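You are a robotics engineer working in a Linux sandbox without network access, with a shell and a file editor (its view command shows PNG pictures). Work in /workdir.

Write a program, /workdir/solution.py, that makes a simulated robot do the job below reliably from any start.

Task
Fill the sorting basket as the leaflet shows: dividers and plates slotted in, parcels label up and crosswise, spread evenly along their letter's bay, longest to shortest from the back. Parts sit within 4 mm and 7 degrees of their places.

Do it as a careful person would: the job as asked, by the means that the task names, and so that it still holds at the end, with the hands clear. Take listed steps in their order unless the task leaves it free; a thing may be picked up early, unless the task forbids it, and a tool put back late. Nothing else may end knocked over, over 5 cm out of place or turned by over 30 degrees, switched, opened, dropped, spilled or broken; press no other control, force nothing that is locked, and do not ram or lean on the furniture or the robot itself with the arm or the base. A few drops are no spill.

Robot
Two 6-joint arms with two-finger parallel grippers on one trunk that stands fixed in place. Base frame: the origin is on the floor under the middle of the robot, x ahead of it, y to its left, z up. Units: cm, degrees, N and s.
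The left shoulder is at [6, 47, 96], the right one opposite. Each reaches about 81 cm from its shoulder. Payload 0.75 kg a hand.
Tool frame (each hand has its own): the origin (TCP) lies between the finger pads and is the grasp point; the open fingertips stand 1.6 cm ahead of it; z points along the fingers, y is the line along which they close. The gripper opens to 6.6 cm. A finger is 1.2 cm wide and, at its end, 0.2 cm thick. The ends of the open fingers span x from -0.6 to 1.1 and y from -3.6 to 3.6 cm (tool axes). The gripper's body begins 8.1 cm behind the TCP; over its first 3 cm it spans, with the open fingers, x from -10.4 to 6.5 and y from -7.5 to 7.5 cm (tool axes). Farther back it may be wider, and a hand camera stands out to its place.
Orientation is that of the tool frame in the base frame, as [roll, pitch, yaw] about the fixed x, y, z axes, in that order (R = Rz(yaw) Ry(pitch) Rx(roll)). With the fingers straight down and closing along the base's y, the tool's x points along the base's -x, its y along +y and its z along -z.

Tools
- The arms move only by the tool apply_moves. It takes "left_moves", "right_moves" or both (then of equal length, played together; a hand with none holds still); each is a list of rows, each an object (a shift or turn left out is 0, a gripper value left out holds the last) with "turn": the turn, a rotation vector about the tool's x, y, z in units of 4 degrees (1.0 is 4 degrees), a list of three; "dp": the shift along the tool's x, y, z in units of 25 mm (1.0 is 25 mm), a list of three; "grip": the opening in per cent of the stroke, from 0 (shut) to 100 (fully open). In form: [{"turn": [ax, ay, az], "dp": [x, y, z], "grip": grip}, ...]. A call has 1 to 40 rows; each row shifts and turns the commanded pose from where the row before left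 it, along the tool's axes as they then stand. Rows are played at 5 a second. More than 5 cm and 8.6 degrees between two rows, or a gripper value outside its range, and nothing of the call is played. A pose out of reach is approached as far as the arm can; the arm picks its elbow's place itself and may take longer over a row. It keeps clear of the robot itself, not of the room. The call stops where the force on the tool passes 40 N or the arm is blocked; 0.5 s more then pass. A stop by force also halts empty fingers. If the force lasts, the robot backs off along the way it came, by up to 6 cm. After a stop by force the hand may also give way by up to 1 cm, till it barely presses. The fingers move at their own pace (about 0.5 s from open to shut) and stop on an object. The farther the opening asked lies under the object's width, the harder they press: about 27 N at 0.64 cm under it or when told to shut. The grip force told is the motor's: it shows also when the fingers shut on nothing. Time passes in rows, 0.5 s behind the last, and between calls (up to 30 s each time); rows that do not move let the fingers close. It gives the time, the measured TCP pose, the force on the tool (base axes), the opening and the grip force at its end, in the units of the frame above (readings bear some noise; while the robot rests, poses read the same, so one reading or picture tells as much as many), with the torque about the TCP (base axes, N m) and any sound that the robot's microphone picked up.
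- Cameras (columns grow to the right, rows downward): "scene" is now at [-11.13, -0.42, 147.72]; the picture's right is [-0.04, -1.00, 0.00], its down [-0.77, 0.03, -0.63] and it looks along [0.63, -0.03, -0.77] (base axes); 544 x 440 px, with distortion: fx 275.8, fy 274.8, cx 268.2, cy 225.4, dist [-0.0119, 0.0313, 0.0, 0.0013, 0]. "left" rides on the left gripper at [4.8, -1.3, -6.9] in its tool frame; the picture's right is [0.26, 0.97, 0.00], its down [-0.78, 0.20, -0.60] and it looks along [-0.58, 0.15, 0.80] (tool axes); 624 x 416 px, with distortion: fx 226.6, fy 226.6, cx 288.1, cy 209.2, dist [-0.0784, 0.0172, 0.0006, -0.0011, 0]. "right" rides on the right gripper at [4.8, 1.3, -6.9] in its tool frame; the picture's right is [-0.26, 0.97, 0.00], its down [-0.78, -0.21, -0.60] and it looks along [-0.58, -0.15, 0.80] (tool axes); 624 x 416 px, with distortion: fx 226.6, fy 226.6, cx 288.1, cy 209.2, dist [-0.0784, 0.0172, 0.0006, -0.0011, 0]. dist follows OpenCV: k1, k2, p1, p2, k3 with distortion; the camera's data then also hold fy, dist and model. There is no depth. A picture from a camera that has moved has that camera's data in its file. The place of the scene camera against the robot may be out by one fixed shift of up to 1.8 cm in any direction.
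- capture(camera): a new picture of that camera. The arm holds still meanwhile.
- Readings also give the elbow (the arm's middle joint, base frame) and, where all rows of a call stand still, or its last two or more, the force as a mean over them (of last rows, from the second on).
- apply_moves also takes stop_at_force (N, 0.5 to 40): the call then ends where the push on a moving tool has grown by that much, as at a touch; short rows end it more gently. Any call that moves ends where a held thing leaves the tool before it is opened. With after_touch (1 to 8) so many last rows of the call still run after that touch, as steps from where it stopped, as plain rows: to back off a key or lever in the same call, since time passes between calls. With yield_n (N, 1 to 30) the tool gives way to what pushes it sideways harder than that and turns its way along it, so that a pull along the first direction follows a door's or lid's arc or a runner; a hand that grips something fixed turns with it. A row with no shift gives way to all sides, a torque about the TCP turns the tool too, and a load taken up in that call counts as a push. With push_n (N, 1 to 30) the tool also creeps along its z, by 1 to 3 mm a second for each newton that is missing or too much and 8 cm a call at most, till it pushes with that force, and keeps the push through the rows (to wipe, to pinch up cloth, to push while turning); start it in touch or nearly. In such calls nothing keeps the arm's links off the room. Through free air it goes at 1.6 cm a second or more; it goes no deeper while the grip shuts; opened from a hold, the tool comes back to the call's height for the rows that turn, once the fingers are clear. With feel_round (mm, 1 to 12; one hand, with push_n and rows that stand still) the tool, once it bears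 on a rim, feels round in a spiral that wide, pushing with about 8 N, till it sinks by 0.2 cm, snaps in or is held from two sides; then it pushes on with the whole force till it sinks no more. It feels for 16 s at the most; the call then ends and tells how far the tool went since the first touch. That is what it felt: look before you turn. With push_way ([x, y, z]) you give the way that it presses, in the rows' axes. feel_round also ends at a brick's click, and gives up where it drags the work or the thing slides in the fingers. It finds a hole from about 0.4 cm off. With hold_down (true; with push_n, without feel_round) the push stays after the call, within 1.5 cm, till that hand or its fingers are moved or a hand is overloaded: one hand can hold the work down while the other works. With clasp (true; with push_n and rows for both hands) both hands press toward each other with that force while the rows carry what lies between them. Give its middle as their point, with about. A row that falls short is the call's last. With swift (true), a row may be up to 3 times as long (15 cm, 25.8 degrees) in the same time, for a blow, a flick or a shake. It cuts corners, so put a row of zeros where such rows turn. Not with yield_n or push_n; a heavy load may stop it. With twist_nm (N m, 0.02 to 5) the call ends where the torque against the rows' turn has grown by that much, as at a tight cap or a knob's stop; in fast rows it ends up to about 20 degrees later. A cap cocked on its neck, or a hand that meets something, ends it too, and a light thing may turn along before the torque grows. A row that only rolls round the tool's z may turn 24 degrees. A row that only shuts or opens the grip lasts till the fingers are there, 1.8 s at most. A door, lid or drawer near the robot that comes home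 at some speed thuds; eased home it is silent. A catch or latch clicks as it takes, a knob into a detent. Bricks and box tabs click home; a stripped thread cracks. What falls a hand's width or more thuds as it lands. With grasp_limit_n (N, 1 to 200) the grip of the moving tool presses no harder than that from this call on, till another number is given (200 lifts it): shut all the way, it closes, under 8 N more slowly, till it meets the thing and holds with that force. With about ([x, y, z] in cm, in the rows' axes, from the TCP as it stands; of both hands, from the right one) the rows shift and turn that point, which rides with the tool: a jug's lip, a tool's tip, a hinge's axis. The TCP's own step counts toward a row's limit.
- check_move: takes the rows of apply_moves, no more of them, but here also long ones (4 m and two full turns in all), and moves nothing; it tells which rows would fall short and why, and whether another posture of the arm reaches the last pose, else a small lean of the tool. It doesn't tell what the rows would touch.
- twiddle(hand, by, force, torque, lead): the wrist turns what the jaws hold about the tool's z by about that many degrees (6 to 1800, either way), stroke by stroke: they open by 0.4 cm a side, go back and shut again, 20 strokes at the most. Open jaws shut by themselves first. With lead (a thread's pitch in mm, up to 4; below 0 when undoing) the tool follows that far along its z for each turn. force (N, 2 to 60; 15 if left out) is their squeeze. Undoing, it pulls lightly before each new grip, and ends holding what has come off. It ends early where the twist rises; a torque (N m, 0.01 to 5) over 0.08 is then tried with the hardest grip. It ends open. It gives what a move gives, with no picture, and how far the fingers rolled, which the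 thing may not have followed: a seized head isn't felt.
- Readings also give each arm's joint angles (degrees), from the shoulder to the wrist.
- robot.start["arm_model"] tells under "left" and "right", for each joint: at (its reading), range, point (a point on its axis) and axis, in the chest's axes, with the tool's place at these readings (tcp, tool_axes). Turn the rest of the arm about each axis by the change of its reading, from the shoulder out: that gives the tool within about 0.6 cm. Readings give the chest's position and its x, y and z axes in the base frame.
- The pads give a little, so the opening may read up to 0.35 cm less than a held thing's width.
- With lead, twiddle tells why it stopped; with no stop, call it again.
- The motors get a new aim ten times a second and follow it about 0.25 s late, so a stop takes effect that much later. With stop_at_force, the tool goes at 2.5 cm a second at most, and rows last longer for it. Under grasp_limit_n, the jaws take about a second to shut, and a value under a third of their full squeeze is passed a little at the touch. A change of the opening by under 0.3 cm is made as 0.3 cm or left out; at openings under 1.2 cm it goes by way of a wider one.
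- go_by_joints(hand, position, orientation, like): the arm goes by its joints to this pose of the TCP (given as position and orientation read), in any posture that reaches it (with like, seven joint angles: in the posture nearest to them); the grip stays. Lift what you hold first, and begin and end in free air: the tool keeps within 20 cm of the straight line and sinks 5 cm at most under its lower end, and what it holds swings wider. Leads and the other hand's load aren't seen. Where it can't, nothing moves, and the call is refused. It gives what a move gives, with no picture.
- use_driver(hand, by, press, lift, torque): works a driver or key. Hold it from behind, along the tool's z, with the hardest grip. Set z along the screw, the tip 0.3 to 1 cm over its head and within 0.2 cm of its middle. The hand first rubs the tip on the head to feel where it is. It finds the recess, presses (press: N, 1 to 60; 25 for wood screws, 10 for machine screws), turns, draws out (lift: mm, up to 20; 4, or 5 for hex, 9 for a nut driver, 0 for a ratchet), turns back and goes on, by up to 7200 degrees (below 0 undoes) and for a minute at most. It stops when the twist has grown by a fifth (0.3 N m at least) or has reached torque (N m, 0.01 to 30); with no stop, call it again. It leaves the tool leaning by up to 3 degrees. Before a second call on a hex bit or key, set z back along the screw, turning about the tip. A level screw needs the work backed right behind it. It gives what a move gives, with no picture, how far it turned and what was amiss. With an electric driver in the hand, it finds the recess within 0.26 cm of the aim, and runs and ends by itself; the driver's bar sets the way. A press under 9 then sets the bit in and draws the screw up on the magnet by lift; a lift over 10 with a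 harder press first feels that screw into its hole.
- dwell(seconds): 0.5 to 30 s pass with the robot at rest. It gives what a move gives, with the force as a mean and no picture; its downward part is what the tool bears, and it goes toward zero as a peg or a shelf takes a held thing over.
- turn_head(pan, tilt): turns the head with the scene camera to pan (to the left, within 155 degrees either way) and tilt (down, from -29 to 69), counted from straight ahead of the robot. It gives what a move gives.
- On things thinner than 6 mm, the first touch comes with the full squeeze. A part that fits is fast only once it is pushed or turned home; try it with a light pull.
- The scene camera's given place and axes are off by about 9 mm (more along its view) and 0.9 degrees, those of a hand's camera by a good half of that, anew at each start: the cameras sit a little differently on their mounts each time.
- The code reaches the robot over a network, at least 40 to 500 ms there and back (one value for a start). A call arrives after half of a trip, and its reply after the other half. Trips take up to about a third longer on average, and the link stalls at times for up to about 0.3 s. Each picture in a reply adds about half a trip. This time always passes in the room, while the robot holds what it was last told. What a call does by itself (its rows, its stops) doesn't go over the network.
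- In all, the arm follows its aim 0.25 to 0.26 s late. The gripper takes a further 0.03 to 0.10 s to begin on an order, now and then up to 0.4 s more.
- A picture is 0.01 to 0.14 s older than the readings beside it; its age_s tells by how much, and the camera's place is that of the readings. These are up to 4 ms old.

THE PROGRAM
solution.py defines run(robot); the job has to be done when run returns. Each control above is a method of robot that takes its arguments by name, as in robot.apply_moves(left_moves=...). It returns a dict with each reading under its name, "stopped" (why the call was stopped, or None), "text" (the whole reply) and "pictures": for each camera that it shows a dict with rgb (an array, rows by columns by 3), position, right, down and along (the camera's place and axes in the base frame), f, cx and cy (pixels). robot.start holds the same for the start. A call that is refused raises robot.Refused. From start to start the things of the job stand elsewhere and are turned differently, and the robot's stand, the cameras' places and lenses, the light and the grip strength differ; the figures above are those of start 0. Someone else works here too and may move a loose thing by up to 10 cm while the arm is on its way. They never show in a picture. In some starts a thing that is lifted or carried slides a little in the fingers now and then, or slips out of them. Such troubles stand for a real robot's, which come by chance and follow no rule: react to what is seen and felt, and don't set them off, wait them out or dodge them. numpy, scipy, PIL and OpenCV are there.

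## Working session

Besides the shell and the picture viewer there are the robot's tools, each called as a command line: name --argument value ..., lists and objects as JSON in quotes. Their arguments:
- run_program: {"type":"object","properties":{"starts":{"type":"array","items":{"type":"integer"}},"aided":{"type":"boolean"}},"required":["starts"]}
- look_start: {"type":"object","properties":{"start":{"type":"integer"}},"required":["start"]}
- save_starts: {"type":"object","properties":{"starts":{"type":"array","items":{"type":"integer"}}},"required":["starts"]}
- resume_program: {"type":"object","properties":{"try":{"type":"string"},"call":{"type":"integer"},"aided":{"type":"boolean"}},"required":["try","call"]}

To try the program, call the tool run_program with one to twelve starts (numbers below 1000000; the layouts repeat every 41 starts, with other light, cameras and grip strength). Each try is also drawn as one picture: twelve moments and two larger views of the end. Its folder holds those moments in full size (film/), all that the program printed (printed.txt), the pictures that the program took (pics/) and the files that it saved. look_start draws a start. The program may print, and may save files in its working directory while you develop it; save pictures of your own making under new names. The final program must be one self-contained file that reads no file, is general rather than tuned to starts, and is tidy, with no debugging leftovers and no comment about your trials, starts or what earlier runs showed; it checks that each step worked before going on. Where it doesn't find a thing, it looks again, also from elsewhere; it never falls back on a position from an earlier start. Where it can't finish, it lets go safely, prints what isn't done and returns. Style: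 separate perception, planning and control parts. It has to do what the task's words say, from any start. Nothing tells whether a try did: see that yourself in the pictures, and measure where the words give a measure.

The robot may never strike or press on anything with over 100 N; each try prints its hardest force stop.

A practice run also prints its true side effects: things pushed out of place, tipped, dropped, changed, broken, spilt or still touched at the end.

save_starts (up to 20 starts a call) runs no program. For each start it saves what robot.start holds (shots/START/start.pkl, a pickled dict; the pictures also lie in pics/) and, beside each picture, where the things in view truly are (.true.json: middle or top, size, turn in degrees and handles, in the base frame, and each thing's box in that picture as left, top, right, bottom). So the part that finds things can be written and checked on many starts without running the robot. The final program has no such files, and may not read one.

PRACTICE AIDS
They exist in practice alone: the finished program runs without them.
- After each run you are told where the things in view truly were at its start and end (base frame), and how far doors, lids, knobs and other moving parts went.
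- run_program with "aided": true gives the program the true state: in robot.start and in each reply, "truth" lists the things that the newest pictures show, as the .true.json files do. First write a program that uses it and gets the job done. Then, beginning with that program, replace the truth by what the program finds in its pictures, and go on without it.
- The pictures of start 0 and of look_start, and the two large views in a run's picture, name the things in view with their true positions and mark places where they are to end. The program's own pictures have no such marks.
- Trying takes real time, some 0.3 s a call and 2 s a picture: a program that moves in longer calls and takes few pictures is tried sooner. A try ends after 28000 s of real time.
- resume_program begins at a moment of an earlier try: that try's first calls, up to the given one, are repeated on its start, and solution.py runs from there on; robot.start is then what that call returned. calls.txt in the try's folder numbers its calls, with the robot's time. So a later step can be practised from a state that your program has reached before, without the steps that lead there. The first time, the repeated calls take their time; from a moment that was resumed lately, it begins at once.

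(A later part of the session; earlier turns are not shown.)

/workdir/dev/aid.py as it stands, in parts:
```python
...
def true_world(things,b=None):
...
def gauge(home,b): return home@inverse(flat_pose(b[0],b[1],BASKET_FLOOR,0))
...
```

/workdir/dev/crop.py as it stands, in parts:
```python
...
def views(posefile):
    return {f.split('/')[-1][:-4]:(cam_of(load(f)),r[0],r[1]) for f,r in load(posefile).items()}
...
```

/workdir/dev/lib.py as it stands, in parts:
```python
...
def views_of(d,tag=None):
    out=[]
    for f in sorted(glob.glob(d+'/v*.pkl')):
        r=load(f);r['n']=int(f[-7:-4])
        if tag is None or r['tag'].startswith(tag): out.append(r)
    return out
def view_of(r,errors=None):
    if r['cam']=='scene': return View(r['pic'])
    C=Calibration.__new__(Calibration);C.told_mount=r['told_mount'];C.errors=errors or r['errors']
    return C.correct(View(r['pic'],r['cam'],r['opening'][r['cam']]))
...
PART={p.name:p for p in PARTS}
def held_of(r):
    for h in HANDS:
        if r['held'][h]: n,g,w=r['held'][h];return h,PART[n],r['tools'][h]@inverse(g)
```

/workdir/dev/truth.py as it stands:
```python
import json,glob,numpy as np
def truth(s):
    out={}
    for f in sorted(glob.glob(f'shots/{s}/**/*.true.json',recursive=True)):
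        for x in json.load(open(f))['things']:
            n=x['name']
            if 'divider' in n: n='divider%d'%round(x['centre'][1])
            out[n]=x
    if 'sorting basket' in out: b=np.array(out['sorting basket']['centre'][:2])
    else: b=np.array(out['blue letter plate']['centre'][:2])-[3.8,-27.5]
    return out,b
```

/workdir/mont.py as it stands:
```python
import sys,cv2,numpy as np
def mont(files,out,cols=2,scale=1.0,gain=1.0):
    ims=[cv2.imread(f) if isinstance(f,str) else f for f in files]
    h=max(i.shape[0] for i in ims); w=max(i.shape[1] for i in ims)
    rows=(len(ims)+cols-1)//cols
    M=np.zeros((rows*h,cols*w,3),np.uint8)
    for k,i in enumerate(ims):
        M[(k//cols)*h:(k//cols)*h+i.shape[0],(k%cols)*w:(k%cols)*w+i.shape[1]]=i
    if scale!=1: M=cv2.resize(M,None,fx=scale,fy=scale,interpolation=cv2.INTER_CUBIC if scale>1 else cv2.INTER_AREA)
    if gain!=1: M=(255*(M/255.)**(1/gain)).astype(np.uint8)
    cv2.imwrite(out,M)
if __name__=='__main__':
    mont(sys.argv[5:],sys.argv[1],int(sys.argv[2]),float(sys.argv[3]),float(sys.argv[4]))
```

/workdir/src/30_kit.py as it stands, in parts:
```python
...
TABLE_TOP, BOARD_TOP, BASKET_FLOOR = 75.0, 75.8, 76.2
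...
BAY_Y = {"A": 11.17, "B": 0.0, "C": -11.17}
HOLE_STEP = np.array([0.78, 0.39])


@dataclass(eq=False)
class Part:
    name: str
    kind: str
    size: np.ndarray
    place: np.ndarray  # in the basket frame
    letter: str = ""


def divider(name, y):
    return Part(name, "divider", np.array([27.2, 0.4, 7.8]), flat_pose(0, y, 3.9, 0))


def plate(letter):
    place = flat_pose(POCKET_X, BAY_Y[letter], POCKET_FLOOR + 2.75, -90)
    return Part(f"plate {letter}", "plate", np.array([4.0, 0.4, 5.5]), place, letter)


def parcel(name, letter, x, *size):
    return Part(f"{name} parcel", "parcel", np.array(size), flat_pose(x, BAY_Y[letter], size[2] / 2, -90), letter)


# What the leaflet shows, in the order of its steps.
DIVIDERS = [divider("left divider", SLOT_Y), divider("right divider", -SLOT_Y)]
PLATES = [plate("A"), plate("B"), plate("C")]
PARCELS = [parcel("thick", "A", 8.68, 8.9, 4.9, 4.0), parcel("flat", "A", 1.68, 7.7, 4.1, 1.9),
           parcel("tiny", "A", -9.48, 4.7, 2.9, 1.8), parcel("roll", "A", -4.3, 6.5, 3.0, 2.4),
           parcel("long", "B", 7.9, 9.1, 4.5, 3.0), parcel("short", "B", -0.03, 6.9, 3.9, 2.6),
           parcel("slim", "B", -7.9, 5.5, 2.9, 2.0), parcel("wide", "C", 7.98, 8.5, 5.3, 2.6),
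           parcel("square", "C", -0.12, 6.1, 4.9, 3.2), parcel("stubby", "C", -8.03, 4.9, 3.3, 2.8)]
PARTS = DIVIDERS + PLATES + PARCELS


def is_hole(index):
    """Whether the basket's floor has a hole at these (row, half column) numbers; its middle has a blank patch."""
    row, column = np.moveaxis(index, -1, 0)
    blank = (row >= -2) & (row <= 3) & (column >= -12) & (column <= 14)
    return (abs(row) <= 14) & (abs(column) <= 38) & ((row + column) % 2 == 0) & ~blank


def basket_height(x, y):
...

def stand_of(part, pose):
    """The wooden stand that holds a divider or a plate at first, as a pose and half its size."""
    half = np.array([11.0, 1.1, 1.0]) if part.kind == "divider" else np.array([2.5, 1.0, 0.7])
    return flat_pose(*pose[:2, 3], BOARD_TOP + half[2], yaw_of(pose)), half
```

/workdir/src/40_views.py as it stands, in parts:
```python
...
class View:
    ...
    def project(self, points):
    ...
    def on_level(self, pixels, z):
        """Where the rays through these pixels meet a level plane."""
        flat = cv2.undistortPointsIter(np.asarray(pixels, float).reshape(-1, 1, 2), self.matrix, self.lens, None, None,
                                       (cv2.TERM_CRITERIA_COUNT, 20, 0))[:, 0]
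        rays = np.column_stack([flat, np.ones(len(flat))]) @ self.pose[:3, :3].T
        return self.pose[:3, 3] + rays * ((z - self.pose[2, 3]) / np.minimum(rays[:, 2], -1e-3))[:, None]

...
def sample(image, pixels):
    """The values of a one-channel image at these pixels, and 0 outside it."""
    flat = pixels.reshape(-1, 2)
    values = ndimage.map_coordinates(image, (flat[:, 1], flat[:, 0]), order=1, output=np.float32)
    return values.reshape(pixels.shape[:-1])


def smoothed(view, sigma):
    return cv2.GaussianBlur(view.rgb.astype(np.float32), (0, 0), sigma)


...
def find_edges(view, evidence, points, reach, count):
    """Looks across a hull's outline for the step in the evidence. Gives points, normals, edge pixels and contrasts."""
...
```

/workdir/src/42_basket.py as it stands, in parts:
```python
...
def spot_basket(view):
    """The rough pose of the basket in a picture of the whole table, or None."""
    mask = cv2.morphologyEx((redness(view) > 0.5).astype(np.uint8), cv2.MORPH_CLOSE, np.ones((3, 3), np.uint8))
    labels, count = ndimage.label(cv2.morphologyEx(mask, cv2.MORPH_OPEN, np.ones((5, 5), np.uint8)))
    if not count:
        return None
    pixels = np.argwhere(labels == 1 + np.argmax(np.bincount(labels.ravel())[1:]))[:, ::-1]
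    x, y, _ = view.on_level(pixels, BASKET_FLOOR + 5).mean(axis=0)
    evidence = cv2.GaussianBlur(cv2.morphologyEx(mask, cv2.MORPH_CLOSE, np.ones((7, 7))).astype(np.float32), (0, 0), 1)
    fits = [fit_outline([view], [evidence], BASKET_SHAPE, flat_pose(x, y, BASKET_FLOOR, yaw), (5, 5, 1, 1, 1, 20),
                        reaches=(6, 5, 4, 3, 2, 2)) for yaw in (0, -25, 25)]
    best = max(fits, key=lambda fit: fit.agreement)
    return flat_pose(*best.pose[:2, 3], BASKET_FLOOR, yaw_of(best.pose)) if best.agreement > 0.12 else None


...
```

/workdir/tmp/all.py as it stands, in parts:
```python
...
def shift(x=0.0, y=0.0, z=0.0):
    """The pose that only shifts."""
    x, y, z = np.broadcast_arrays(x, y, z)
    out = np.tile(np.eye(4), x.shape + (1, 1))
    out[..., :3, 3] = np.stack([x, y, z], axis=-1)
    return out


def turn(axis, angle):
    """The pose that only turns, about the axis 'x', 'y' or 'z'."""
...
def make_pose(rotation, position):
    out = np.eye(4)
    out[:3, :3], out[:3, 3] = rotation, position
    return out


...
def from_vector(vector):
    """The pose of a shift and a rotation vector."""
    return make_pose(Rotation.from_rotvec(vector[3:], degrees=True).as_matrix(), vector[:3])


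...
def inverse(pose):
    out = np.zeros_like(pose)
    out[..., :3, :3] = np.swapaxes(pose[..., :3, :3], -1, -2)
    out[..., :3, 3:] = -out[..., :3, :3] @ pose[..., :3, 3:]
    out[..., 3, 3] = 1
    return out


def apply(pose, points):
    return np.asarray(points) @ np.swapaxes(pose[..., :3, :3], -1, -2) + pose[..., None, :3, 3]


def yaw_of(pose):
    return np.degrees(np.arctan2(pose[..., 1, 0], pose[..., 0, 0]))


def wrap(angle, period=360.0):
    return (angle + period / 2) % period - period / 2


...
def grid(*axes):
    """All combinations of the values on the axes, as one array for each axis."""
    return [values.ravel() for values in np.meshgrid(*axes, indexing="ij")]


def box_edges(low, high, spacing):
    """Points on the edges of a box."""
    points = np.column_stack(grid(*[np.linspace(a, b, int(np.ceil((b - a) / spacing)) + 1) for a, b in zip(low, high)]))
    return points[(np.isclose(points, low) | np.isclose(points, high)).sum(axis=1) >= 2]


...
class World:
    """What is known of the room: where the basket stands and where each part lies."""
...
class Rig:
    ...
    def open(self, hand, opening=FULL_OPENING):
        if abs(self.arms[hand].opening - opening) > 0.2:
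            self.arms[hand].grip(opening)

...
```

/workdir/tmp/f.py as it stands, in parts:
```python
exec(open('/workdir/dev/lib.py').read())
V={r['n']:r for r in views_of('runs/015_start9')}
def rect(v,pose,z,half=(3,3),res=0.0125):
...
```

View /workdir/tmp/m.png

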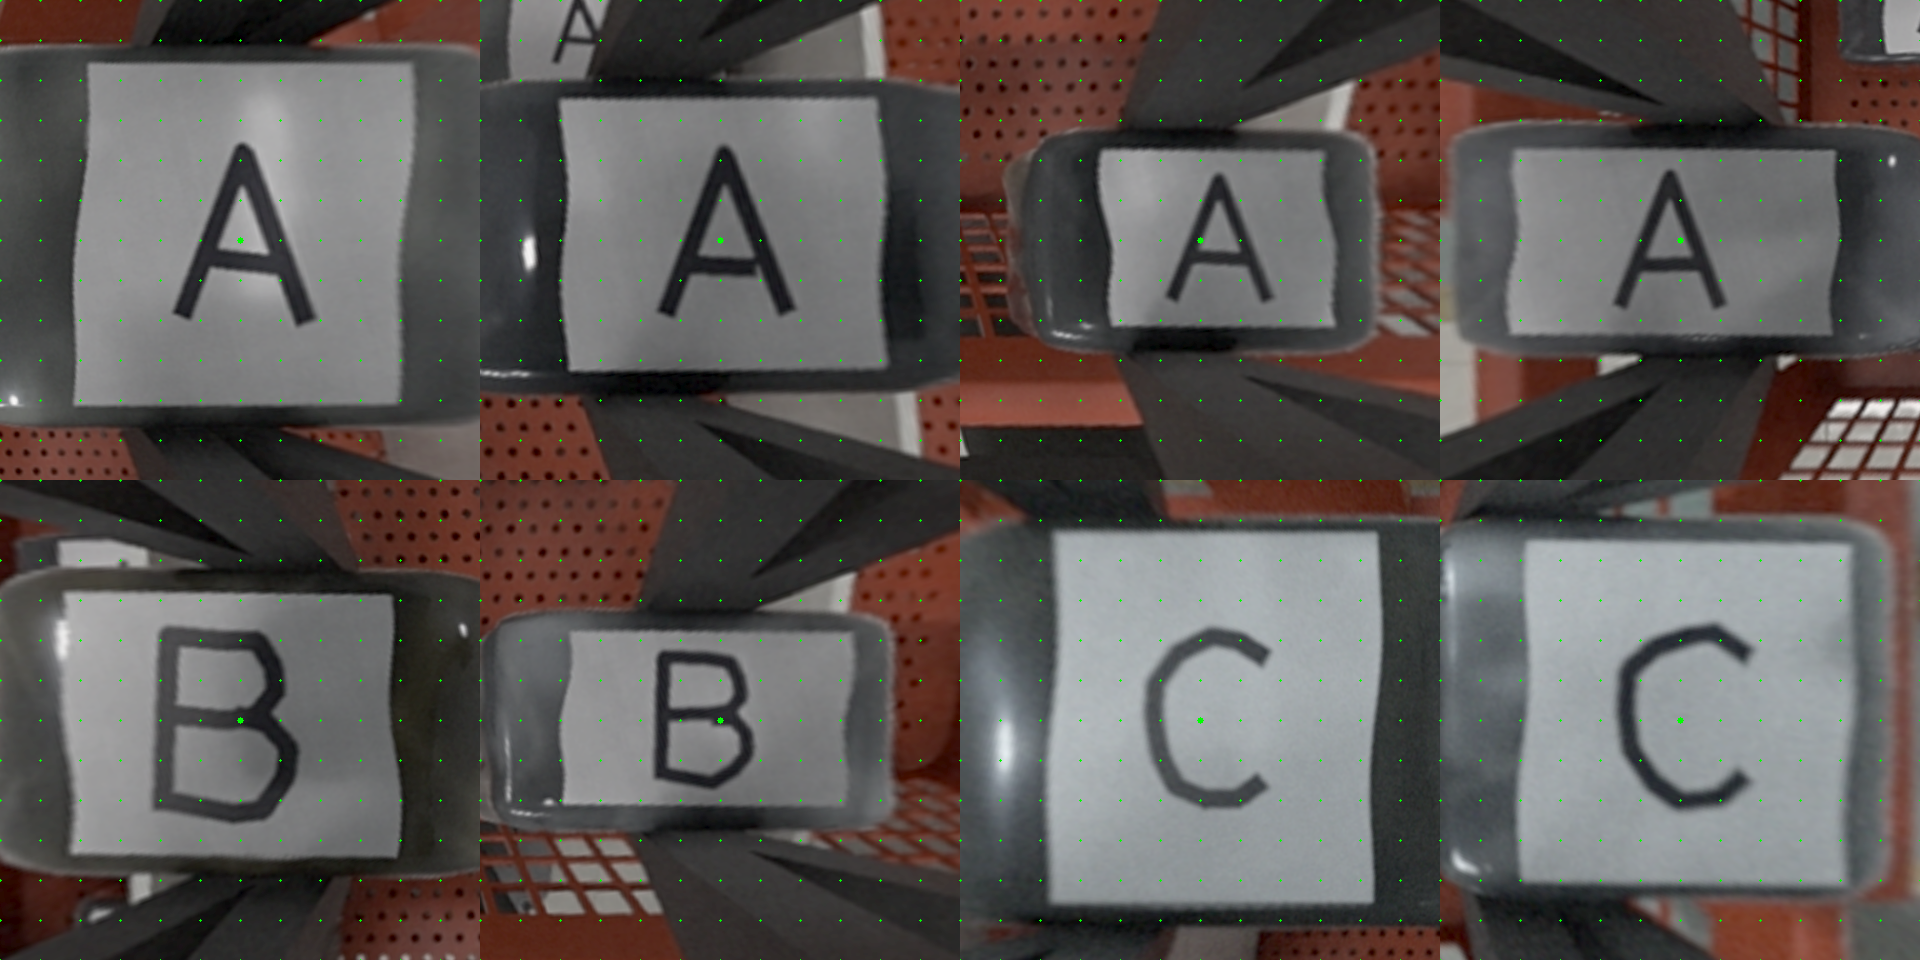

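```bash
cd /workdir && python3 - <<'E'
s=open('src/40_views.py').read()
i=s.index('@dataclass\nclass Fit:')
s=s[:i]+'''@dataclass
class Fit:
    pose: np.ndarray
    score: float  # 1 for a perfect match
    seen: float  # the share that is visible


def refine(misfit, pose, doubt, frame, stages):
    """Moves a pose until its misfit is least, stage by stage. Gives the pose and the last gaps and weights.

    The doubt tells how far it may plausibly shift along and turn about the axes of the frame. For a stack of poses the
    misfit gives the gaps of each, in units beyond which a gap is an outlier, and the weights of the gaps.
    """
    centre = make_pose(frame[:3, :3], pose[:3, 3])
    doubt, change = np.asarray(doubt, float), np.zeros(6)
    nudge = np.diag(np.minimum(1.0, np.repeat([0.02, 0.3], 3) / doubt))

    def moved(vector):
        return centre @ from_vector(vector * doubt) @ inverse(centre) @ pose

    for stage in stages:
        gaps, weights = misfit(np.array([moved(change + vector) for vector in (np.zeros(6), *nudge)]), stage)
        slope, step = (gaps[0] - gaps[1:]).T / np.diag(nudge), np.zeros(6)
        for _ in range(4):
            robust = weights / (1 + (gaps[0] - slope @ step) ** 2)
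            step = np.linalg.solve((slope.T * robust) @ slope + np.eye(6), (slope.T * robust) @ gaps[0] - change)
        change = change + step
    return moved(change), gaps[0] - slope @ step, weights


def fit_outline(views, evidences, shape, pose, doubt, reaches=(1.0, 0.6, 0.4, 0.3, 0.3), frame=np.eye(4), count=60):
    """Moves a convex shape until its outline lies on the edges of the evidence in all views."""
    def misfit(poses, reach):
        gaps, weights = [], []
        for view, evidence in zip(views, evidences):
            here, normals, edges, contrast = find_edges(view, evidence, apply(poses[0], shape), reach, count)
            size = np.linalg.norm(here - view.pose[:3, 3], axis=1) / view.focal[0]
            gap = ((edges - view.project(apply(poses @ inverse(poses[0]), here))) * normals).sum(axis=-1) * size
            gaps.append(gap / (0.4 * reach))
            weights.append(contrast * (0.2 * reach) ** 2 / (0.12 ** 2 + size ** 2))
        return np.hstack(gaps), np.concatenate(weights)

    pose, gaps, weights = refine(misfit, pose, doubt, frame, reaches)
    on_edge = (weights > 0) * np.exp(-(gaps * 0.4 * reaches[-1] / 0.2) ** 2)
    return Fit(pose, on_edge.mean() if len(gaps) else 0.0, len(gaps) / (count * len(views)))


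'''
open('src/40_views.py','w').write(s)
s=open('src/42_basket.py').read().replace('fit.agreement','fit.score').replace('best.agreement','best.score')
open('src/42_basket.py','w').write(s)
s=open('src/30_kit.py').read()
s=s.replace('''HOLE_STEP = np.array([0.78, 0.39])
''','''HOLE_STEP = np.array([0.78, 0.39])
# The strokes of the letters, for a height of 1.
LETTERS = {"A": [[(-0.36, -0.5), (0, 0.5), (0.36, -0.5)], [(-0.24, -0.16), (0.24, -0.16)]],
           "B": [[(0.12, 0.03), (0.27, 0.22), (0.15, 0.48), (-0.37, 0.5), (-0.39, -0.47), (0.05, -0.52), (0.29, -0.39),
                  (0.33, -0.14), (0.12, 0.03), (-0.38, 0.03)]],
           "C": [[(0.3, 0.34), (0.08, 0.48), (-0.24, 0.36), (-0.36, 0.05), (-0.24, -0.4), (-0.03, -0.49), (0.15, -0.48),
                  (0.29, -0.36)]]}
''')
s=s.replace('''def stand_of(''','''def label_of(parcel):
    """Half the size of a parcel's label, and the height of its letter."""
    half = np.array([min(4.08, parcel.size[0] - 1.9), parcel.size[1] - 0.65]) / 2
    return half, min(2.15, 1.44 * half[1])


def stand_of(''')
open('src/30_kit.py','w').write(s)
E
cat > src/44_parts.py <<'E'
# ======================================================================================================================
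# Perception: finding parts by their labels and by their shapes
# ======================================================================================================================

def sheet(half, cell):
    """The points of a level picture that is centred on the origin."""
    x, y = np.meshgrid(*[np.arange(-round(size / cell), round(size / cell) + 1) * cell for size in half])
    return np.dstack([x, y, np.zeros_like(x)])


def scan(picture, cell, template, yaws, method, most):
    """Where a turned template best matches a level picture, as scores with poses in the picture's frame."""
    middle, found = (np.array(picture.shape[::-1]) - 1) / 2, []
    for yaw in yaws:
        turned = cv2.warpAffine(picture, cv2.getRotationMatrix2D(tuple(middle), float(yaw), 1), picture.shape[::-1])
        scores = cv2.matchTemplate(turned, template, method)
        if method == cv2.TM_SQDIFF:
            scores = 1 - scores / (template ** 2).sum()
        peaks = np.argwhere((scores == cv2.dilate(scores, np.ones((7, 7)))) & (scores > 0.25))
        for peak in peaks[np.argsort(-scores[tuple(peaks.T)])[:most]]:
            found.append((scores[tuple(peak)], yaw, (peak - (np.array(scores.shape) - 1) / 2)[::-1] * cell))
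    best = []
    for score, yaw, place in sorted(found, key=lambda item: -item[0]):
        pose = turn("z", yaw) @ shift(*place)
        if all(np.linalg.norm((pose - kept)[:3, 3]) > 2.0 for _, kept in best):
            best.append((score, pose))
            if len(best) == most:
                break
    return best


@functools.cache
def label_pattern(parcel, blur, cell):
    """Points on the top of a parcel in and round its label, and how bright they look through a blur."""
    (half, letter), fine = label_of(parcel), 0.02
    canvas = (abs(sheet(half + 1.5, fine)[..., :2]) <= half).all(axis=-1).astype(np.float32)
    middle = (np.array(canvas.shape[::-1]) - 1) / 2
    strokes = [np.round(np.array(stroke) * letter / fine + middle).astype(np.int32) for stroke in LETTERS[parcel.letter]]
    cv2.polylines(canvas, strokes, False, 0, round(0.105 * letter / fine))
    points = sheet(half + [0.55, 0.2], cell)
    values = sample(cv2.GaussianBlur(canvas, (0, 0), blur / fine), points[..., :2] / fine + middle)
    return points + [0, 0, parcel.size[2] / 2], values


def paleness(view, sigma):
    """Brightness in which paper stands out from all that is coloured."""
    return np.sqrt(smoothed(view, sigma).min(axis=-1))


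def pixel_size(view, pose):
    return np.linalg.norm(pose[:3, 3] - view.pose[:3, 3]) / view.focal[0]


def spot_labels(view, parcel, pose, radius, yaws, most=1):
    """Scores and poses of the parcel, shifted and turned in the plane of its label, at which its label seems to be."""
    cell = 0.18
    points, values = label_pattern(parcel, 0.16, cell)
    pixels = view.project(apply(pose, sheet([radius + 3.6] * 2, cell) + [0, 0, parcel.size[2] / 2]))
    picture = sample(paleness(view, max(0.12 / pixel_size(view, pose), 0.5)), pixels)
    return [(score, pose @ at) for score, at in scan(picture, cell, values, yaws, cv2.TM_CCOEFF_NORMED, most)]


def fit_label(views, parcel, pose, doubt, frame=np.eye(4)):
    """Moves a parcel until its label matches all views."""
    likeness = {}

    def misfit(poses, blur):
        gaps, weights = [], []
        for view in views:
            size = pixel_size(view, pose)
            points, values = label_pattern(parcel, round(float(np.hypot(blur, size)), 2), 0.1)
            pixels = view.project(apply(poses, points.reshape(-1, 3)))
            seen = sample(view.free, pixels[0]) > 0.99
            if seen.mean() < 0.4:
                likeness[view] = (0.0, seen.mean())
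                continue
            found, values = sample(paleness(view, round(blur / size, 1)), pixels[:, seen]), values.ravel()[seen]
            found = (found - found.mean(axis=1, keepdims=True)) / (found.std(axis=1, keepdims=True) + 1e-6)
            values = (values - values.mean()) / values.std()
            likeness[view] = (found[0] @ values / len(values), seen.mean())
            gaps.append((found - values) / 0.6)
            weights.append(np.full(len(values), 0.1))
        return np.hstack(gaps + [np.zeros((7, 0))]), np.concatenate(weights + [[]])

    pose = refine(misfit, pose, doubt, frame, (0.2, 0.2, 0.12, 0.12, 0.06, 0.06, 0.06))[0]
    return Fit(pose, *np.mean(list(likeness.values()), axis=0))


E
python3 - <<'E'
s=open('/workdir/src/40_views.py').read()
s=s.replace('''def smoothed(view, sigma):''','''@functools.lru_cache(maxsize=60)
def smoothed(view, sigma):''')
open('/workdir/src/40_views.py','w').write(s)
s=open('/workdir/src/44_parts.py').read()
s=s.replace('''def paleness(view, sigma):''','''@functools.lru_cache(maxsize=200)
def paleness(view, sigma):''').replace("max(0.12 / pixel_size(view, pose), 0.5))","round(max(0.12 / pixel_size(view, pose), 0.5), 1))").replace("return np.sqrt(smoothed(view, sigma).min(axis=-1))","return cv2.GaussianBlur(np.sqrt(view.rgb.min(axis=-1).astype(np.float32)), (0, 0), sigma)")
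open('/workdir/src/44_parts.py','w').write(s)
E
cat > tmp/g.py <<'E'
exec(open('/workdir/dev/lib.py').read())
for d in ['runs/014_start9','runs/014_start12']:
    V=views_of(d,'survey');s=int(d.split('start')[1]);T,b=truth(s);G=gauge(V[0]['home'],b)
    tw={p:G@q for p,q in true_world(T.values(),b).poses.items()}
    for r in (V[0],V[4],V[6]):
        v=view_of(r);t0=time.time();mid=v.on_level([[290,140]],BOARD_TOP)[0];print(d,r['n'])
        for p in PARCELS:
            out=''
            for sc,P in spot_labels(v,p,shift(*mid[:2],BOARD_TOP+p.size[2]/2),17,range(0,360,15),3):
                if sc<.55: continue
                f=fit_label([v],p,P,(.5,.5,.1,1,1,10))
                q=min(tw,key=lambda q:np.linalg.norm((tw[q]-f.pose)[:2,3]));e=(tw[q]-f.pose)[:2,3]
                out+=' | %s%s %.2f %.2f s%.1f'%('*' if q is p else '',q.name[:5] if np.linalg.norm(e)<2 else '??',sc,f.score,f.seen)+(' %s %.0f'%(e,wrap(yaw_of(tw[q])-yaw_of(f.pose))) if q is p else '')
            if out: print('  ',p.name[:6],out)
        print(time.time()-t0)
E
python3 tmp/g.py
```

```text
runs/014_start9 15
   thick   | ?? 1.00 0.00 s0.0 | ?? 1.00 0.00 s0.0 | ?? 1.00 0.00 s0.0
   flat p  | ?? 1.00 0.00 s0.0 | ?? 1.00 0.00 s0.0 | ?? 1.00 0.00 s0.0
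   tiny p  | ?? 1.00 0.00 s0.0 | ?? 1.00 0.00 s0.0 | ?? 1.00 0.00 s0.0
   roll p  | *?? 1.00 0.00 s0.0 [5.94 8.1 ] 176 | *?? 1.00 0.00 s0.0 [ 8.7  -0.63] 161 | *?? 1.00 0.00 s0.0 [7.91 1.82] 161
   long p  | ?? 1.00 0.00 s0.0 | ?? 1.00 0.00 s0.0 | ?? 1.00 0.00 s0.0
   short   | ?? 1.00 0.00 s0.0 | ?? 1.00 0.00 s0.0 | ?? 1.00 0.00 s0.0
   slim p  | ?? 1.00 0.00 s0.0 | ?? 1.00 0.00 s0.0 | ?? 1.00 0.00 s0.0
   wide p  | ?? 1.00 0.00 s0.0 | ?? 1.00 0.00 s0.0 | ?? 1.00 0.00 s0.0
   square  | ?? 1.00 0.00 s0.0 | ?? 1.00 0.00 s0.0 | ?? 1.00 0.00 s0.0
   stubby  | ?? 1.00 0.00 s0.0 | ?? 1.00 0.00 s0.0 | ?? 1.00 0.00 s0.0
0.792900562286377
runs/014_start9 19
   thick   | *?? 1.00 0.12 s0.9 [-10.61 -18.37] -131 | ?? 1.00 0.00 s0.0 | ?? 1.00 -0.04 s0.8
   flat p  | ?? 1.00 0.48 s1.0 | ?? 1.00 0.31 s0.4 | ?? 1.00 -0.08 s1.0
   tiny p  | ?? 1.00 0.24 s1.0 | ?? 1.00 0.00 s0.0 | ?? 1.00 0.00 s0.0
   roll p  | ?? 1.00 0.14 s1.0 | ?? 1.00 0.55 s1.0 | ?? 1.00 0.44 s0.7
   long p  | ?? 1.00 0.00 s0.0 | ?? 1.00 0.00 s0.0 | ?? 1.00 0.00 s0.0
   short   | ?? 1.00 0.09 s1.0 | ?? 1.00 0.00 s0.0 | ?? 1.00 0.00 s0.0
   slim p  | ?? 1.00 0.20 s1.0 | ?? 1.00 0.26 s1.0 | ?? 1.00 0.00 s0.0
   wide p  | ?? 1.00 0.17 s1.0 | ?? 1.00 0.28 s0.8 | ?? 1.00 0.00 s0.0
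   square  | ?? 1.00 0.27 s0.8 | ?? 1.00 -0.21 s1.0 | ?? 1.00 0.00 s0.0
   stubby  | ?? 1.00 0.32 s1.0 | ?? 1.00 0.00 s0.0 | *?? 1.00 0.00 s0.0 [-1.13 13.48] -62
0.858025312423706
runs/014_start9 21
   thick   | ?? 1.00 0.00 s0.0 | ?? 1.00 0.00 s0.0 | ?? 1.00 0.00 s0.0
   flat p  | *?? 1.00 0.00 s0.0 [  1.25 -16.95] -129 | *?? 1.00 0.00 s0.0 [ -2.01 -17.79] -129 | *?? 1.00 0.00 s0.0 [  2.2  -19.53] -144
   tiny p  | ?? 1.00 0.00 s0.0 | ?? 1.00 0.00 s0.0 | ?? 1.00 0.00 s0.0
   roll p  | ?? 1.00 0.00 s0.0 | ?? 1.00 0.00 s0.0 | ?? 1.00 0.00 s0.0
   long p  | ?? 1.00 0.00 s0.0 | ?? 1.00 0.00 s0.0 | ?? 1.00 0.00 s0.0
   short   | ?? 1.00 0.00 s0.0 | ?? 1.00 0.00 s0.0 | ?? 1.00 0.00 s0.0
   slim p  | ?? 1.00 0.00 s0.0 | ?? 1.00 0.00 s0.0 | ?? 1.00 0.00 s0.0
   wide p  | ?? 1.00 0.00 s0.0 | ?? 1.00 0.00 s0.0 | *?? 1.00 0.00 s0.0 [ -2.98 -15.87] -129
   square  | ?? 1.00 0.00 s0.0 | ?? 1.00 0.00 s0.0 | ?? 1.00 0.00 s0.0
   stubby  | ?? 1.00 0.00 s0.0 | ?? 1.00 0.00 s0.0 | ?? 1.00 0.00 s0.0
0.5940217971801758
runs/014_start12 15
   thick   | ?? 1.00 -0.02 s0.9 | ?? 1.00 0.00 s0.0 | ?? 1.00 0.00 s0.0
   flat p  | ?? 1.00 -0.24 s0.6 | ?? 1.00 0.00 s0.0 | ?? 1.00 0.00 s0.0
   tiny p  | ?? 1.00 0.00 s0.1 | ?? 1.00 0.00 s0.0 | ?? 1.00 0.00 s0.0
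   roll p  | ?? 1.00 0.00 s0.0 | ?? 1.00 0.00 s0.0 | ?? 1.00 0.00 s0.0
   long p  | ?? 1.00 0.00 s0.0 | ?? 1.00 0.00 s0.0 | ?? 1.00 0.00 s0.0
   short   | ?? 1.00 0.00 s1.0 | ?? 1.00 0.00 s0.0 | ?? 1.00 0.00 s0.0
   slim p  | ?? 1.00 0.00 s0.0 | ?? 1.00 0.00 s0.0 | ?? 1.00 0.00 s0.0
   wide p  | ?? 1.00 0.00 s1.0 | ?? 1.00 0.00 s0.0 | ?? 1.00 0.00 s0.0
   square  | ?? 1.00 -0.01 s0.9 | ?? 1.00 0.00 s0.0 | *?? 1.00 0.00 s0.0 [14.87 13.97] 161
   stubby  | ?? 1.00 0.00 s0.0 | ?? 1.00 0.00 s0.0 | ?? 1.00 0.00 s0.0
0.5584957599639893
runs/014_start12 19
   thick   | ?? 1.00 0.00 s0.0 | *?? 1.00 0.00 s0.0 [ -8.74 -17.99] -129 | ?? 1.00 0.00 s0.0
   flat p  | ?? 1.00 0.00 s0.0 | ?? 1.00 0.00 s0.0 | ?? 1.00 0.00 s0.0
   tiny p  | *?? 1.00 0.00 s0.0 [-8.5  11.69] 95 | *?? 1.00 0.00 s0.0 [-9.04  9.21] 20 | *?? 1.00 0.00 s0.0 [-2.93 12.99] 5
   roll p  | ?? 1.00 0.00 s0.0 | ?? 1.00 0.00 s0.0 | ?? 1.00 0.00 s0.0
   long p  | ?? 1.00 0.00 s0.0 | ?? 1.00 0.00 s0.0 | ?? 1.00 0.00 s0.0
   short   | ?? 1.00 0.00 s0.0 | ?? 1.00 0.00 s0.0 | ?? 1.00 0.00 s0.0
   slim p  | ?? 1.00 0.00 s0.0 | ?? 1.00 0.00 s0.0 | ?? 1.00 0.00 s0.0
   wide p  | ?? 1.00 0.00 s0.0 | ?? 1.00 0.00 s0.0 | ?? 1.00 0.00 s0.0
   square  | ?? 1.00 0.00 s0.0 | ?? 1.00 0.00 s0.0 | ?? 1.00 0.00 s0.0
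   stubby  | ?? 1.00 0.00 s0.0 | ?? 1.00 0.00 s0.0 | long  1.00 0.00 s0.0
0.4903910160064697
runs/014_start12 21
   thick   | ?? 1.00 0.00 s0.0 | ?? 1.00 0.00 s0.0 | ?? 1.00 0.00 s0.0
   flat p  | ?? 1.00 0.00 s0.0 | ?? 1.00 0.00 s0.0 | ?? 1.00 0.00 s0.0
   tiny p  | ?? 1.00 0.00 s0.0 | ?? 1.00 0.00 s0.0 | ?? 1.00 0.00 s0.0
   roll p  | ?? 1.00 0.00 s0.0 | ?? 1.00 0.00 s0.0 | ?? 1.00 0.00 s0.0
   long p  | ?? 1.00 0.00 s0.0 | ?? 1.00 0.00 s0.0 | ?? 1.00 0.00 s0.0
   short   | ?? 1.00 0.00 s0.0 | ?? 1.00 0.00 s0.3 | ?? 1.00 0.00 s0.0
   slim p  | ?? 1.00 0.00 s0.0 | ?? 1.00 0.00 s0.0 | ?? 1.00 0.00 s0.0
   wide p  | *?? 1.00 0.00 s0.0 [ 12.23 -11.98] -98 | *?? 1.00 0.00 s0.0 [17.61 -4.94] -113 | *?? 1.00 0.00 s0.0 [12.01 -5.68] -113
   square  | ?? 1.00 0.00 s0.0 | ?? 1.00 0.00 s0.0 | ?? 1.00 0.00 s0.0
   stubby  | ?? 1.00 0.00 s0.0 | ?? 1.00 0.00 s0.0 | ?? 1.00 0.00 s0.0
0.4963197708129883
```

```bash
cd /workdir && python3 - <<'E'
s=open('src/44_parts.py').read()
a=s.index('def scan(');b=s.index('    best = []')
s=s[:a]+'''def scan(picture, cell, template, yaws, noise, most):
    """Where a turned template best correlates with a level picture, as scores with poses in the picture's frame."""
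    middle, found = (np.array(picture.shape[::-1]) - 1) / 2, []
    kernel = (template - template.mean()) / template.std() / template.size
    for yaw in yaws:
        turned = cv2.warpAffine(picture, cv2.getRotationMatrix2D(tuple(middle), float(yaw), 1), picture.shape[::-1])
        spread = cv2.blur(turned ** 2, template.shape[::-1]) - cv2.blur(turned, template.shape[::-1]) ** 2
        scores = cv2.filter2D(turned, -1, kernel) / np.sqrt(spread.clip(0) + noise ** 2)
        peaks = np.argwhere((scores == cv2.dilate(scores, np.ones((7, 7)))) & (scores > 0.25))
        peaks = peaks[(abs(peaks[:, ::-1] - middle) <= middle - np.array(template.shape[::-1]) // 2).all(axis=1)]
        for peak in peaks[np.argsort(-scores[tuple(peaks.T)])[:most]]:
            found.append((scores[tuple(peak)], yaw, (peak[::-1] - middle) * cell))
'''+s[b:]
s=s.replace('cv2.TM_CCOEFF_NORMED','0.3')
open('src/44_parts.py','w').write(s)
E
sed -i 's/for r in (V\[0\],V\[4\],V\[6\])/for r in (V[0],V[4])/; s/if sc<.55: continue/if sc<.65: continue/' tmp/g.py; python3 tmp/g.py
```

```text
runs/014_start9 15
   thick   | *thick 0.92 0.95 s0.9 [0.02 0.02] 3 | short 0.71 0.75 s1.0
   flat p  | short 0.85 0.85 s1.0 | ?? 0.71 0.70 s0.9
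   tiny p  | *tiny  0.91 0.96 s1.0 [0.12 0.04] -2 | roll  0.71 0.67 s1.0 | short 0.69 0.63 s1.0
   roll p  | *roll  0.94 0.95 s1.0 [ 0.11 -0.03] -0 | ?? 0.76 0.76 s1.0 | short 0.74 0.77 s1.0
   long p  | short 0.79 0.92 s1.0 | thick 0.77 0.72 s0.9
   short   | *short 0.92 0.96 s1.0 [0.12 0.02] -1 | thick 0.73 0.70 s0.9
   slim p  | roll  0.78 0.73 s1.0 | short 0.77 0.77 s1.0
   wide p  | thick 0.83 0.78 s0.9 | short 0.76 0.79 s1.0
   square  | thick 0.84 0.80 s0.9 | short 0.76 0.80 s1.0
   stubby  | tiny  0.81 0.80 s1.0 | short 0.74 0.73 s1.0
1.6414601802825928
runs/014_start9 19
   thick   | *thick 0.80 0.96 s0.7 [ 0.09 -0.12] 2 | short 0.66 0.64 s1.0
   flat p  | short 0.82 0.81 s1.0 | thick 0.71 0.70 s0.8
   tiny p  | *tiny  0.89 0.92 s1.0 [ 0.13 -0.1 ] -1 | stubb 0.78 0.74 s1.0 | ?? 0.74 0.72 s1.0
   roll p  | short 0.74 0.76 s1.0 | thick 0.68 0.71 s0.9
   long p  | short 0.79 0.79 s1.0 | thick 0.76 0.81 s0.7
   short   | *short 0.92 0.96 s1.0 [ 0.1  -0.08] -0 | thick 0.77 0.76 s0.8
   slim p  | ?? 0.74 0.70 s0.8 | stubb 0.73 0.70 s1.0 | short 0.70 0.66 s1.0
   wide p  | thick 0.73 0.82 s0.7 | short 0.67 0.65 s1.0
   square  | thick 0.74 0.79 s0.7 | short 0.70 0.67 s1.0
   stubby  | *stubb 0.96 0.97 s1.0 [ 0.14 -0.11] -1 | *?? 0.76 0.73 s1.0 [-6.08  0.7 ] 94 | *?? 0.75 0.75 s1.0 [-5.89  2.39] 94
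1.4526102542877197
runs/014_start12 15
   thick   | short 0.73 0.73 s0.6
   flat p  | short 0.85 0.82 s0.6
   tiny p  | roll  0.75 0.71 s1.0 | ?? 0.75 0.75 s0.7 | ?? 0.73 0.71 s1.0
   roll p  | *roll  0.96 0.97 s1.0 [ 0.13 -0.02] -0 | slim  0.82 0.84 s1.0 | short 0.75 0.77 s0.6
   long p  | short 0.85 0.87 s0.6
   short   | *short 0.91 0.95 s0.6 [ 0.16 -0.01] -1
   slim p  | *slim  0.88 0.94 s1.0 [ 0.14 -0.05] 0 | roll  0.78 0.79 s1.0 | short 0.73 0.74 s0.9
   wide p  | short 0.71 0.79 s0.6
   square  | short 0.77 0.72 s0.6
   stubby  | ?? 0.71 0.67 s1.0 | short 0.70 0.71 s0.9 | ?? 0.70 0.64 s1.0
1.1902246475219727
runs/014_start12 19
   thick   | *thick 0.93 0.97 s1.0 [ 0.25 -0.08] 2 | short 0.72 0.71 s0.9
   flat p  | short 0.85 0.86 s1.0 | thick 0.73 0.77 s1.0
   tiny p  | *tiny  0.91 0.95 s1.0 [ 0.19 -0.06] -1 | stubb 0.79 0.77 s1.0 | ?? 0.75 0.74 s1.0
   roll p  | slim  0.86 0.90 s1.0 | thick 0.75 0.79 s1.0 | short 0.75 0.80 s1.0
   long p  | short 0.80 0.84 s0.9 | thick 0.79 0.84 s1.0
   short   | *short 0.92 0.97 s1.0 [ 0.18 -0.02] -1 | thick 0.78 0.80 s1.0
   slim p  | *slim  0.88 0.93 s1.0 [0.22 0.02] -179 | stubb 0.73 0.70 s1.0 | short 0.73 0.71 s0.9
   wide p  | thick 0.85 0.87 s1.0 | short 0.74 0.74 s0.9
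   square  | thick 0.87 0.87 s1.0 | short 0.75 0.76 s0.9
   stubby  | *stubb 0.94 0.95 s1.0 [ 0.13 -0.12] -1 | tiny  0.81 0.78 s1.0 | *?? 0.79 0.76 s1.0 [-7.49  4.84] -162
1.271334171295166
```

```bash
cd /workdir && cat > tmp/e.py <<'E'
exec(open('/workdir/dev/lib.py').read())
import collections
S=collections.defaultdict(list)
for d in ['runs/014_start0','runs/014_start4','runs/014_start9','runs/014_start12']:
    V=views_of(d,'survey');s=int(d.split('start')[1]);T,b=truth(s);G_=gauge(V[0]['home'],b)
    tw={p:G_@q for p,q in true_world(T.values(),b).poses.items()};w=World(V[0]['home'])
    for r in V:
        v=view_of(r);f=np.log(smoothed(v,1.0)+4);R,G,B=cv2.split(f)
        F=np.dstack([G-(R+B)/2,R-B,(R+G+B)/3])
        def val(P):
            px=v.project(P);ok=sample(v.free,px)>.99
            return np.column_stack([sample(F[...,k],px[ok]) for k in range(3)])
        x,y=grid(np.arange(-17,18),np.r_[-43:-23,24:44]);bd=val(apply(w.board,np.column_stack([x,y,0*x])))
        if len(bd)<100: continue
        m=np.median(bd,0);S['boardspread'].append(np.percentile(bd-m,[25,75],axis=0))
        x,y=grid(np.arange(-17,18),np.r_[-55:-47,47:55]);tb=val(apply(w.board,np.column_stack([x,y,0*x-.8])))
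        if len(tb)>50: S['table'].append(np.percentile(tb-m,[15,85],axis=0))
        x,y=grid([19.],np.r_[-43:-25,25:43]);tb=val(apply(w.board,np.column_stack([x,y,0*x+3])))
        if len(tb)>10: S['lip'].append(np.percentile(tb-m,[15,85],axis=0))
        for p,P in tw.items():
            if np.linalg.norm(P[:2,3]-v.pose[:2,3])>15: continue
            if p.kind=='parcel': x,y,z=grid(np.array([-1,1])*(p.size[0]/2-.55),np.linspace(-1,1,7)*(p.size[1]/2-.6),[p.size[2]/2-.1])
            else: x,y,z=grid(np.linspace(-.4,.4,7)*p.size[0],[0.],[p.size[2]/2,p.size[2]/2-.5])
            q=val(apply(P,np.column_stack([x,y,z])))
            if len(q)>10: S[p.name].append(np.percentile(q-m,[15,85],axis=0))
for k,v in S.items(): 
    a=np.median(v,0);print('%-14s n%2d g %.3f..%.3f y %.2f..%.2f I %.2f..%.2f'%(k,len(v),*a.T.ravel()))
E
python3 tmp/e.py
```

```text
boardspread    n44 g -0.030..0.007 y -0.01..0.02 I -0.24..0.15
table          n44 g 0.049..0.066 y 0.43..0.46 I 0.15..0.32
lip            n22 g 0.030..0.048 y 0.46..0.49 I 0.09..0.20
roll parcel    n 9 g -0.083..-0.064 y -0.04..-0.02 I -0.33..-0.08
long parcel    n 9 g -0.036..-0.029 y 0.02..0.04 I -0.24..0.13
square parcel  n 9 g -0.061..-0.049 y -0.02..0.00 I -0.43..-0.10
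slim parcel    n12 g -0.058..-0.046 y -0.02..0.01 I -0.24..0.15
thick parcel   n 9 g -0.038..-0.024 y 0.03..0.05 I -0.26..-0.05
short parcel   n 9 g -0.034..-0.004 y 0.11..0.28 I -0.71..-0.48
tiny parcel    n 7 g -0.061..-0.048 y -0.02..0.02 I -0.57..-0.32
stubby parcel  n 8 g -0.059..-0.046 y -0.00..0.04 I -0.61..-0.20
flat parcel    n11 g -0.068..-0.032 y -0.06..-0.02 I -0.70..-0.42
wide parcel    n 6 g -0.039..-0.011 y -0.01..0.05 I -0.67..-0.51
right divider  n 2 g -0.047..-0.039 y 0.05..0.07 I 0.65..0.76
plate A        n12 g -0.102..-0.081 y -0.61..-0.45 I -0.14..0.13
plate C        n11 g 0.278..0.336 y 1.04..1.20 I 0.15..0.36
left divider   n 4 g -0.038..-0.030 y 0.05..0.07 I 0.51..0.71
plate B        n 7 g 0.261..0.465 y -0.19..-0.06 I -0.19..-0.04
```

```bash
cd /workdir && cat > tmp/c.py <<'E'
exec(open('/workdir/dev/lib.py').read())
V={r['n']:r for r in views_of('runs/015_start9')}
T,b=truth(9)
for k,t in T.items():
    if 'parcel' not in k: print(k,t['centre'],t.get('size'))
ims=[]
for n in (19,21,22,25,27,28,31,34,35,38,41,42,45,48,49,52):
    r=V[n];v=view_of(r);im=(255*(v.rgb[...,::-1]/255.)**(1/1.4)).astype(np.uint8).copy()
    if held_of(r): h,p,P=held_of(r)
    else: p=PART[r['tag'].split(' ',1)[1]];P=r['poses'][p.name]
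    for q in v.project(box_edges(-p.size/2,p.size/2,.7)@P[:3,:3].T+P[:3,3]): cv2.circle(im,tuple(np.round(q).astype(int)),1,(255,0,255),-1)
    cv2.putText(im,'%d %s'%(r['n'],r['tag']),(5,20),0,.6,(0,255,255),2);ims.append(im)
mont(ims,'tmp/m.png',4,0.78)
E
python3 tmp/c.py
```

```text
divider-30 [50.0, -30.0, 79.7] [0.4, 27.2, 7.8]
divider-35 [50.0, -35.2, 79.7] [0.4, 27.2, 7.8]
blue letter plate [55.0, -21.5, 78.5] [4.0, 0.4, 5.5]
green letter plate [64.0, -21.5, 78.5] [4.0, 0.4, 5.5]
yellow letter plate [59.5, -21.5, 78.5] [4.0, 0.4, 5.5]
sorting basket [51.2, 6.0, 82.2] [39.4, 31.4, 12.8]
```

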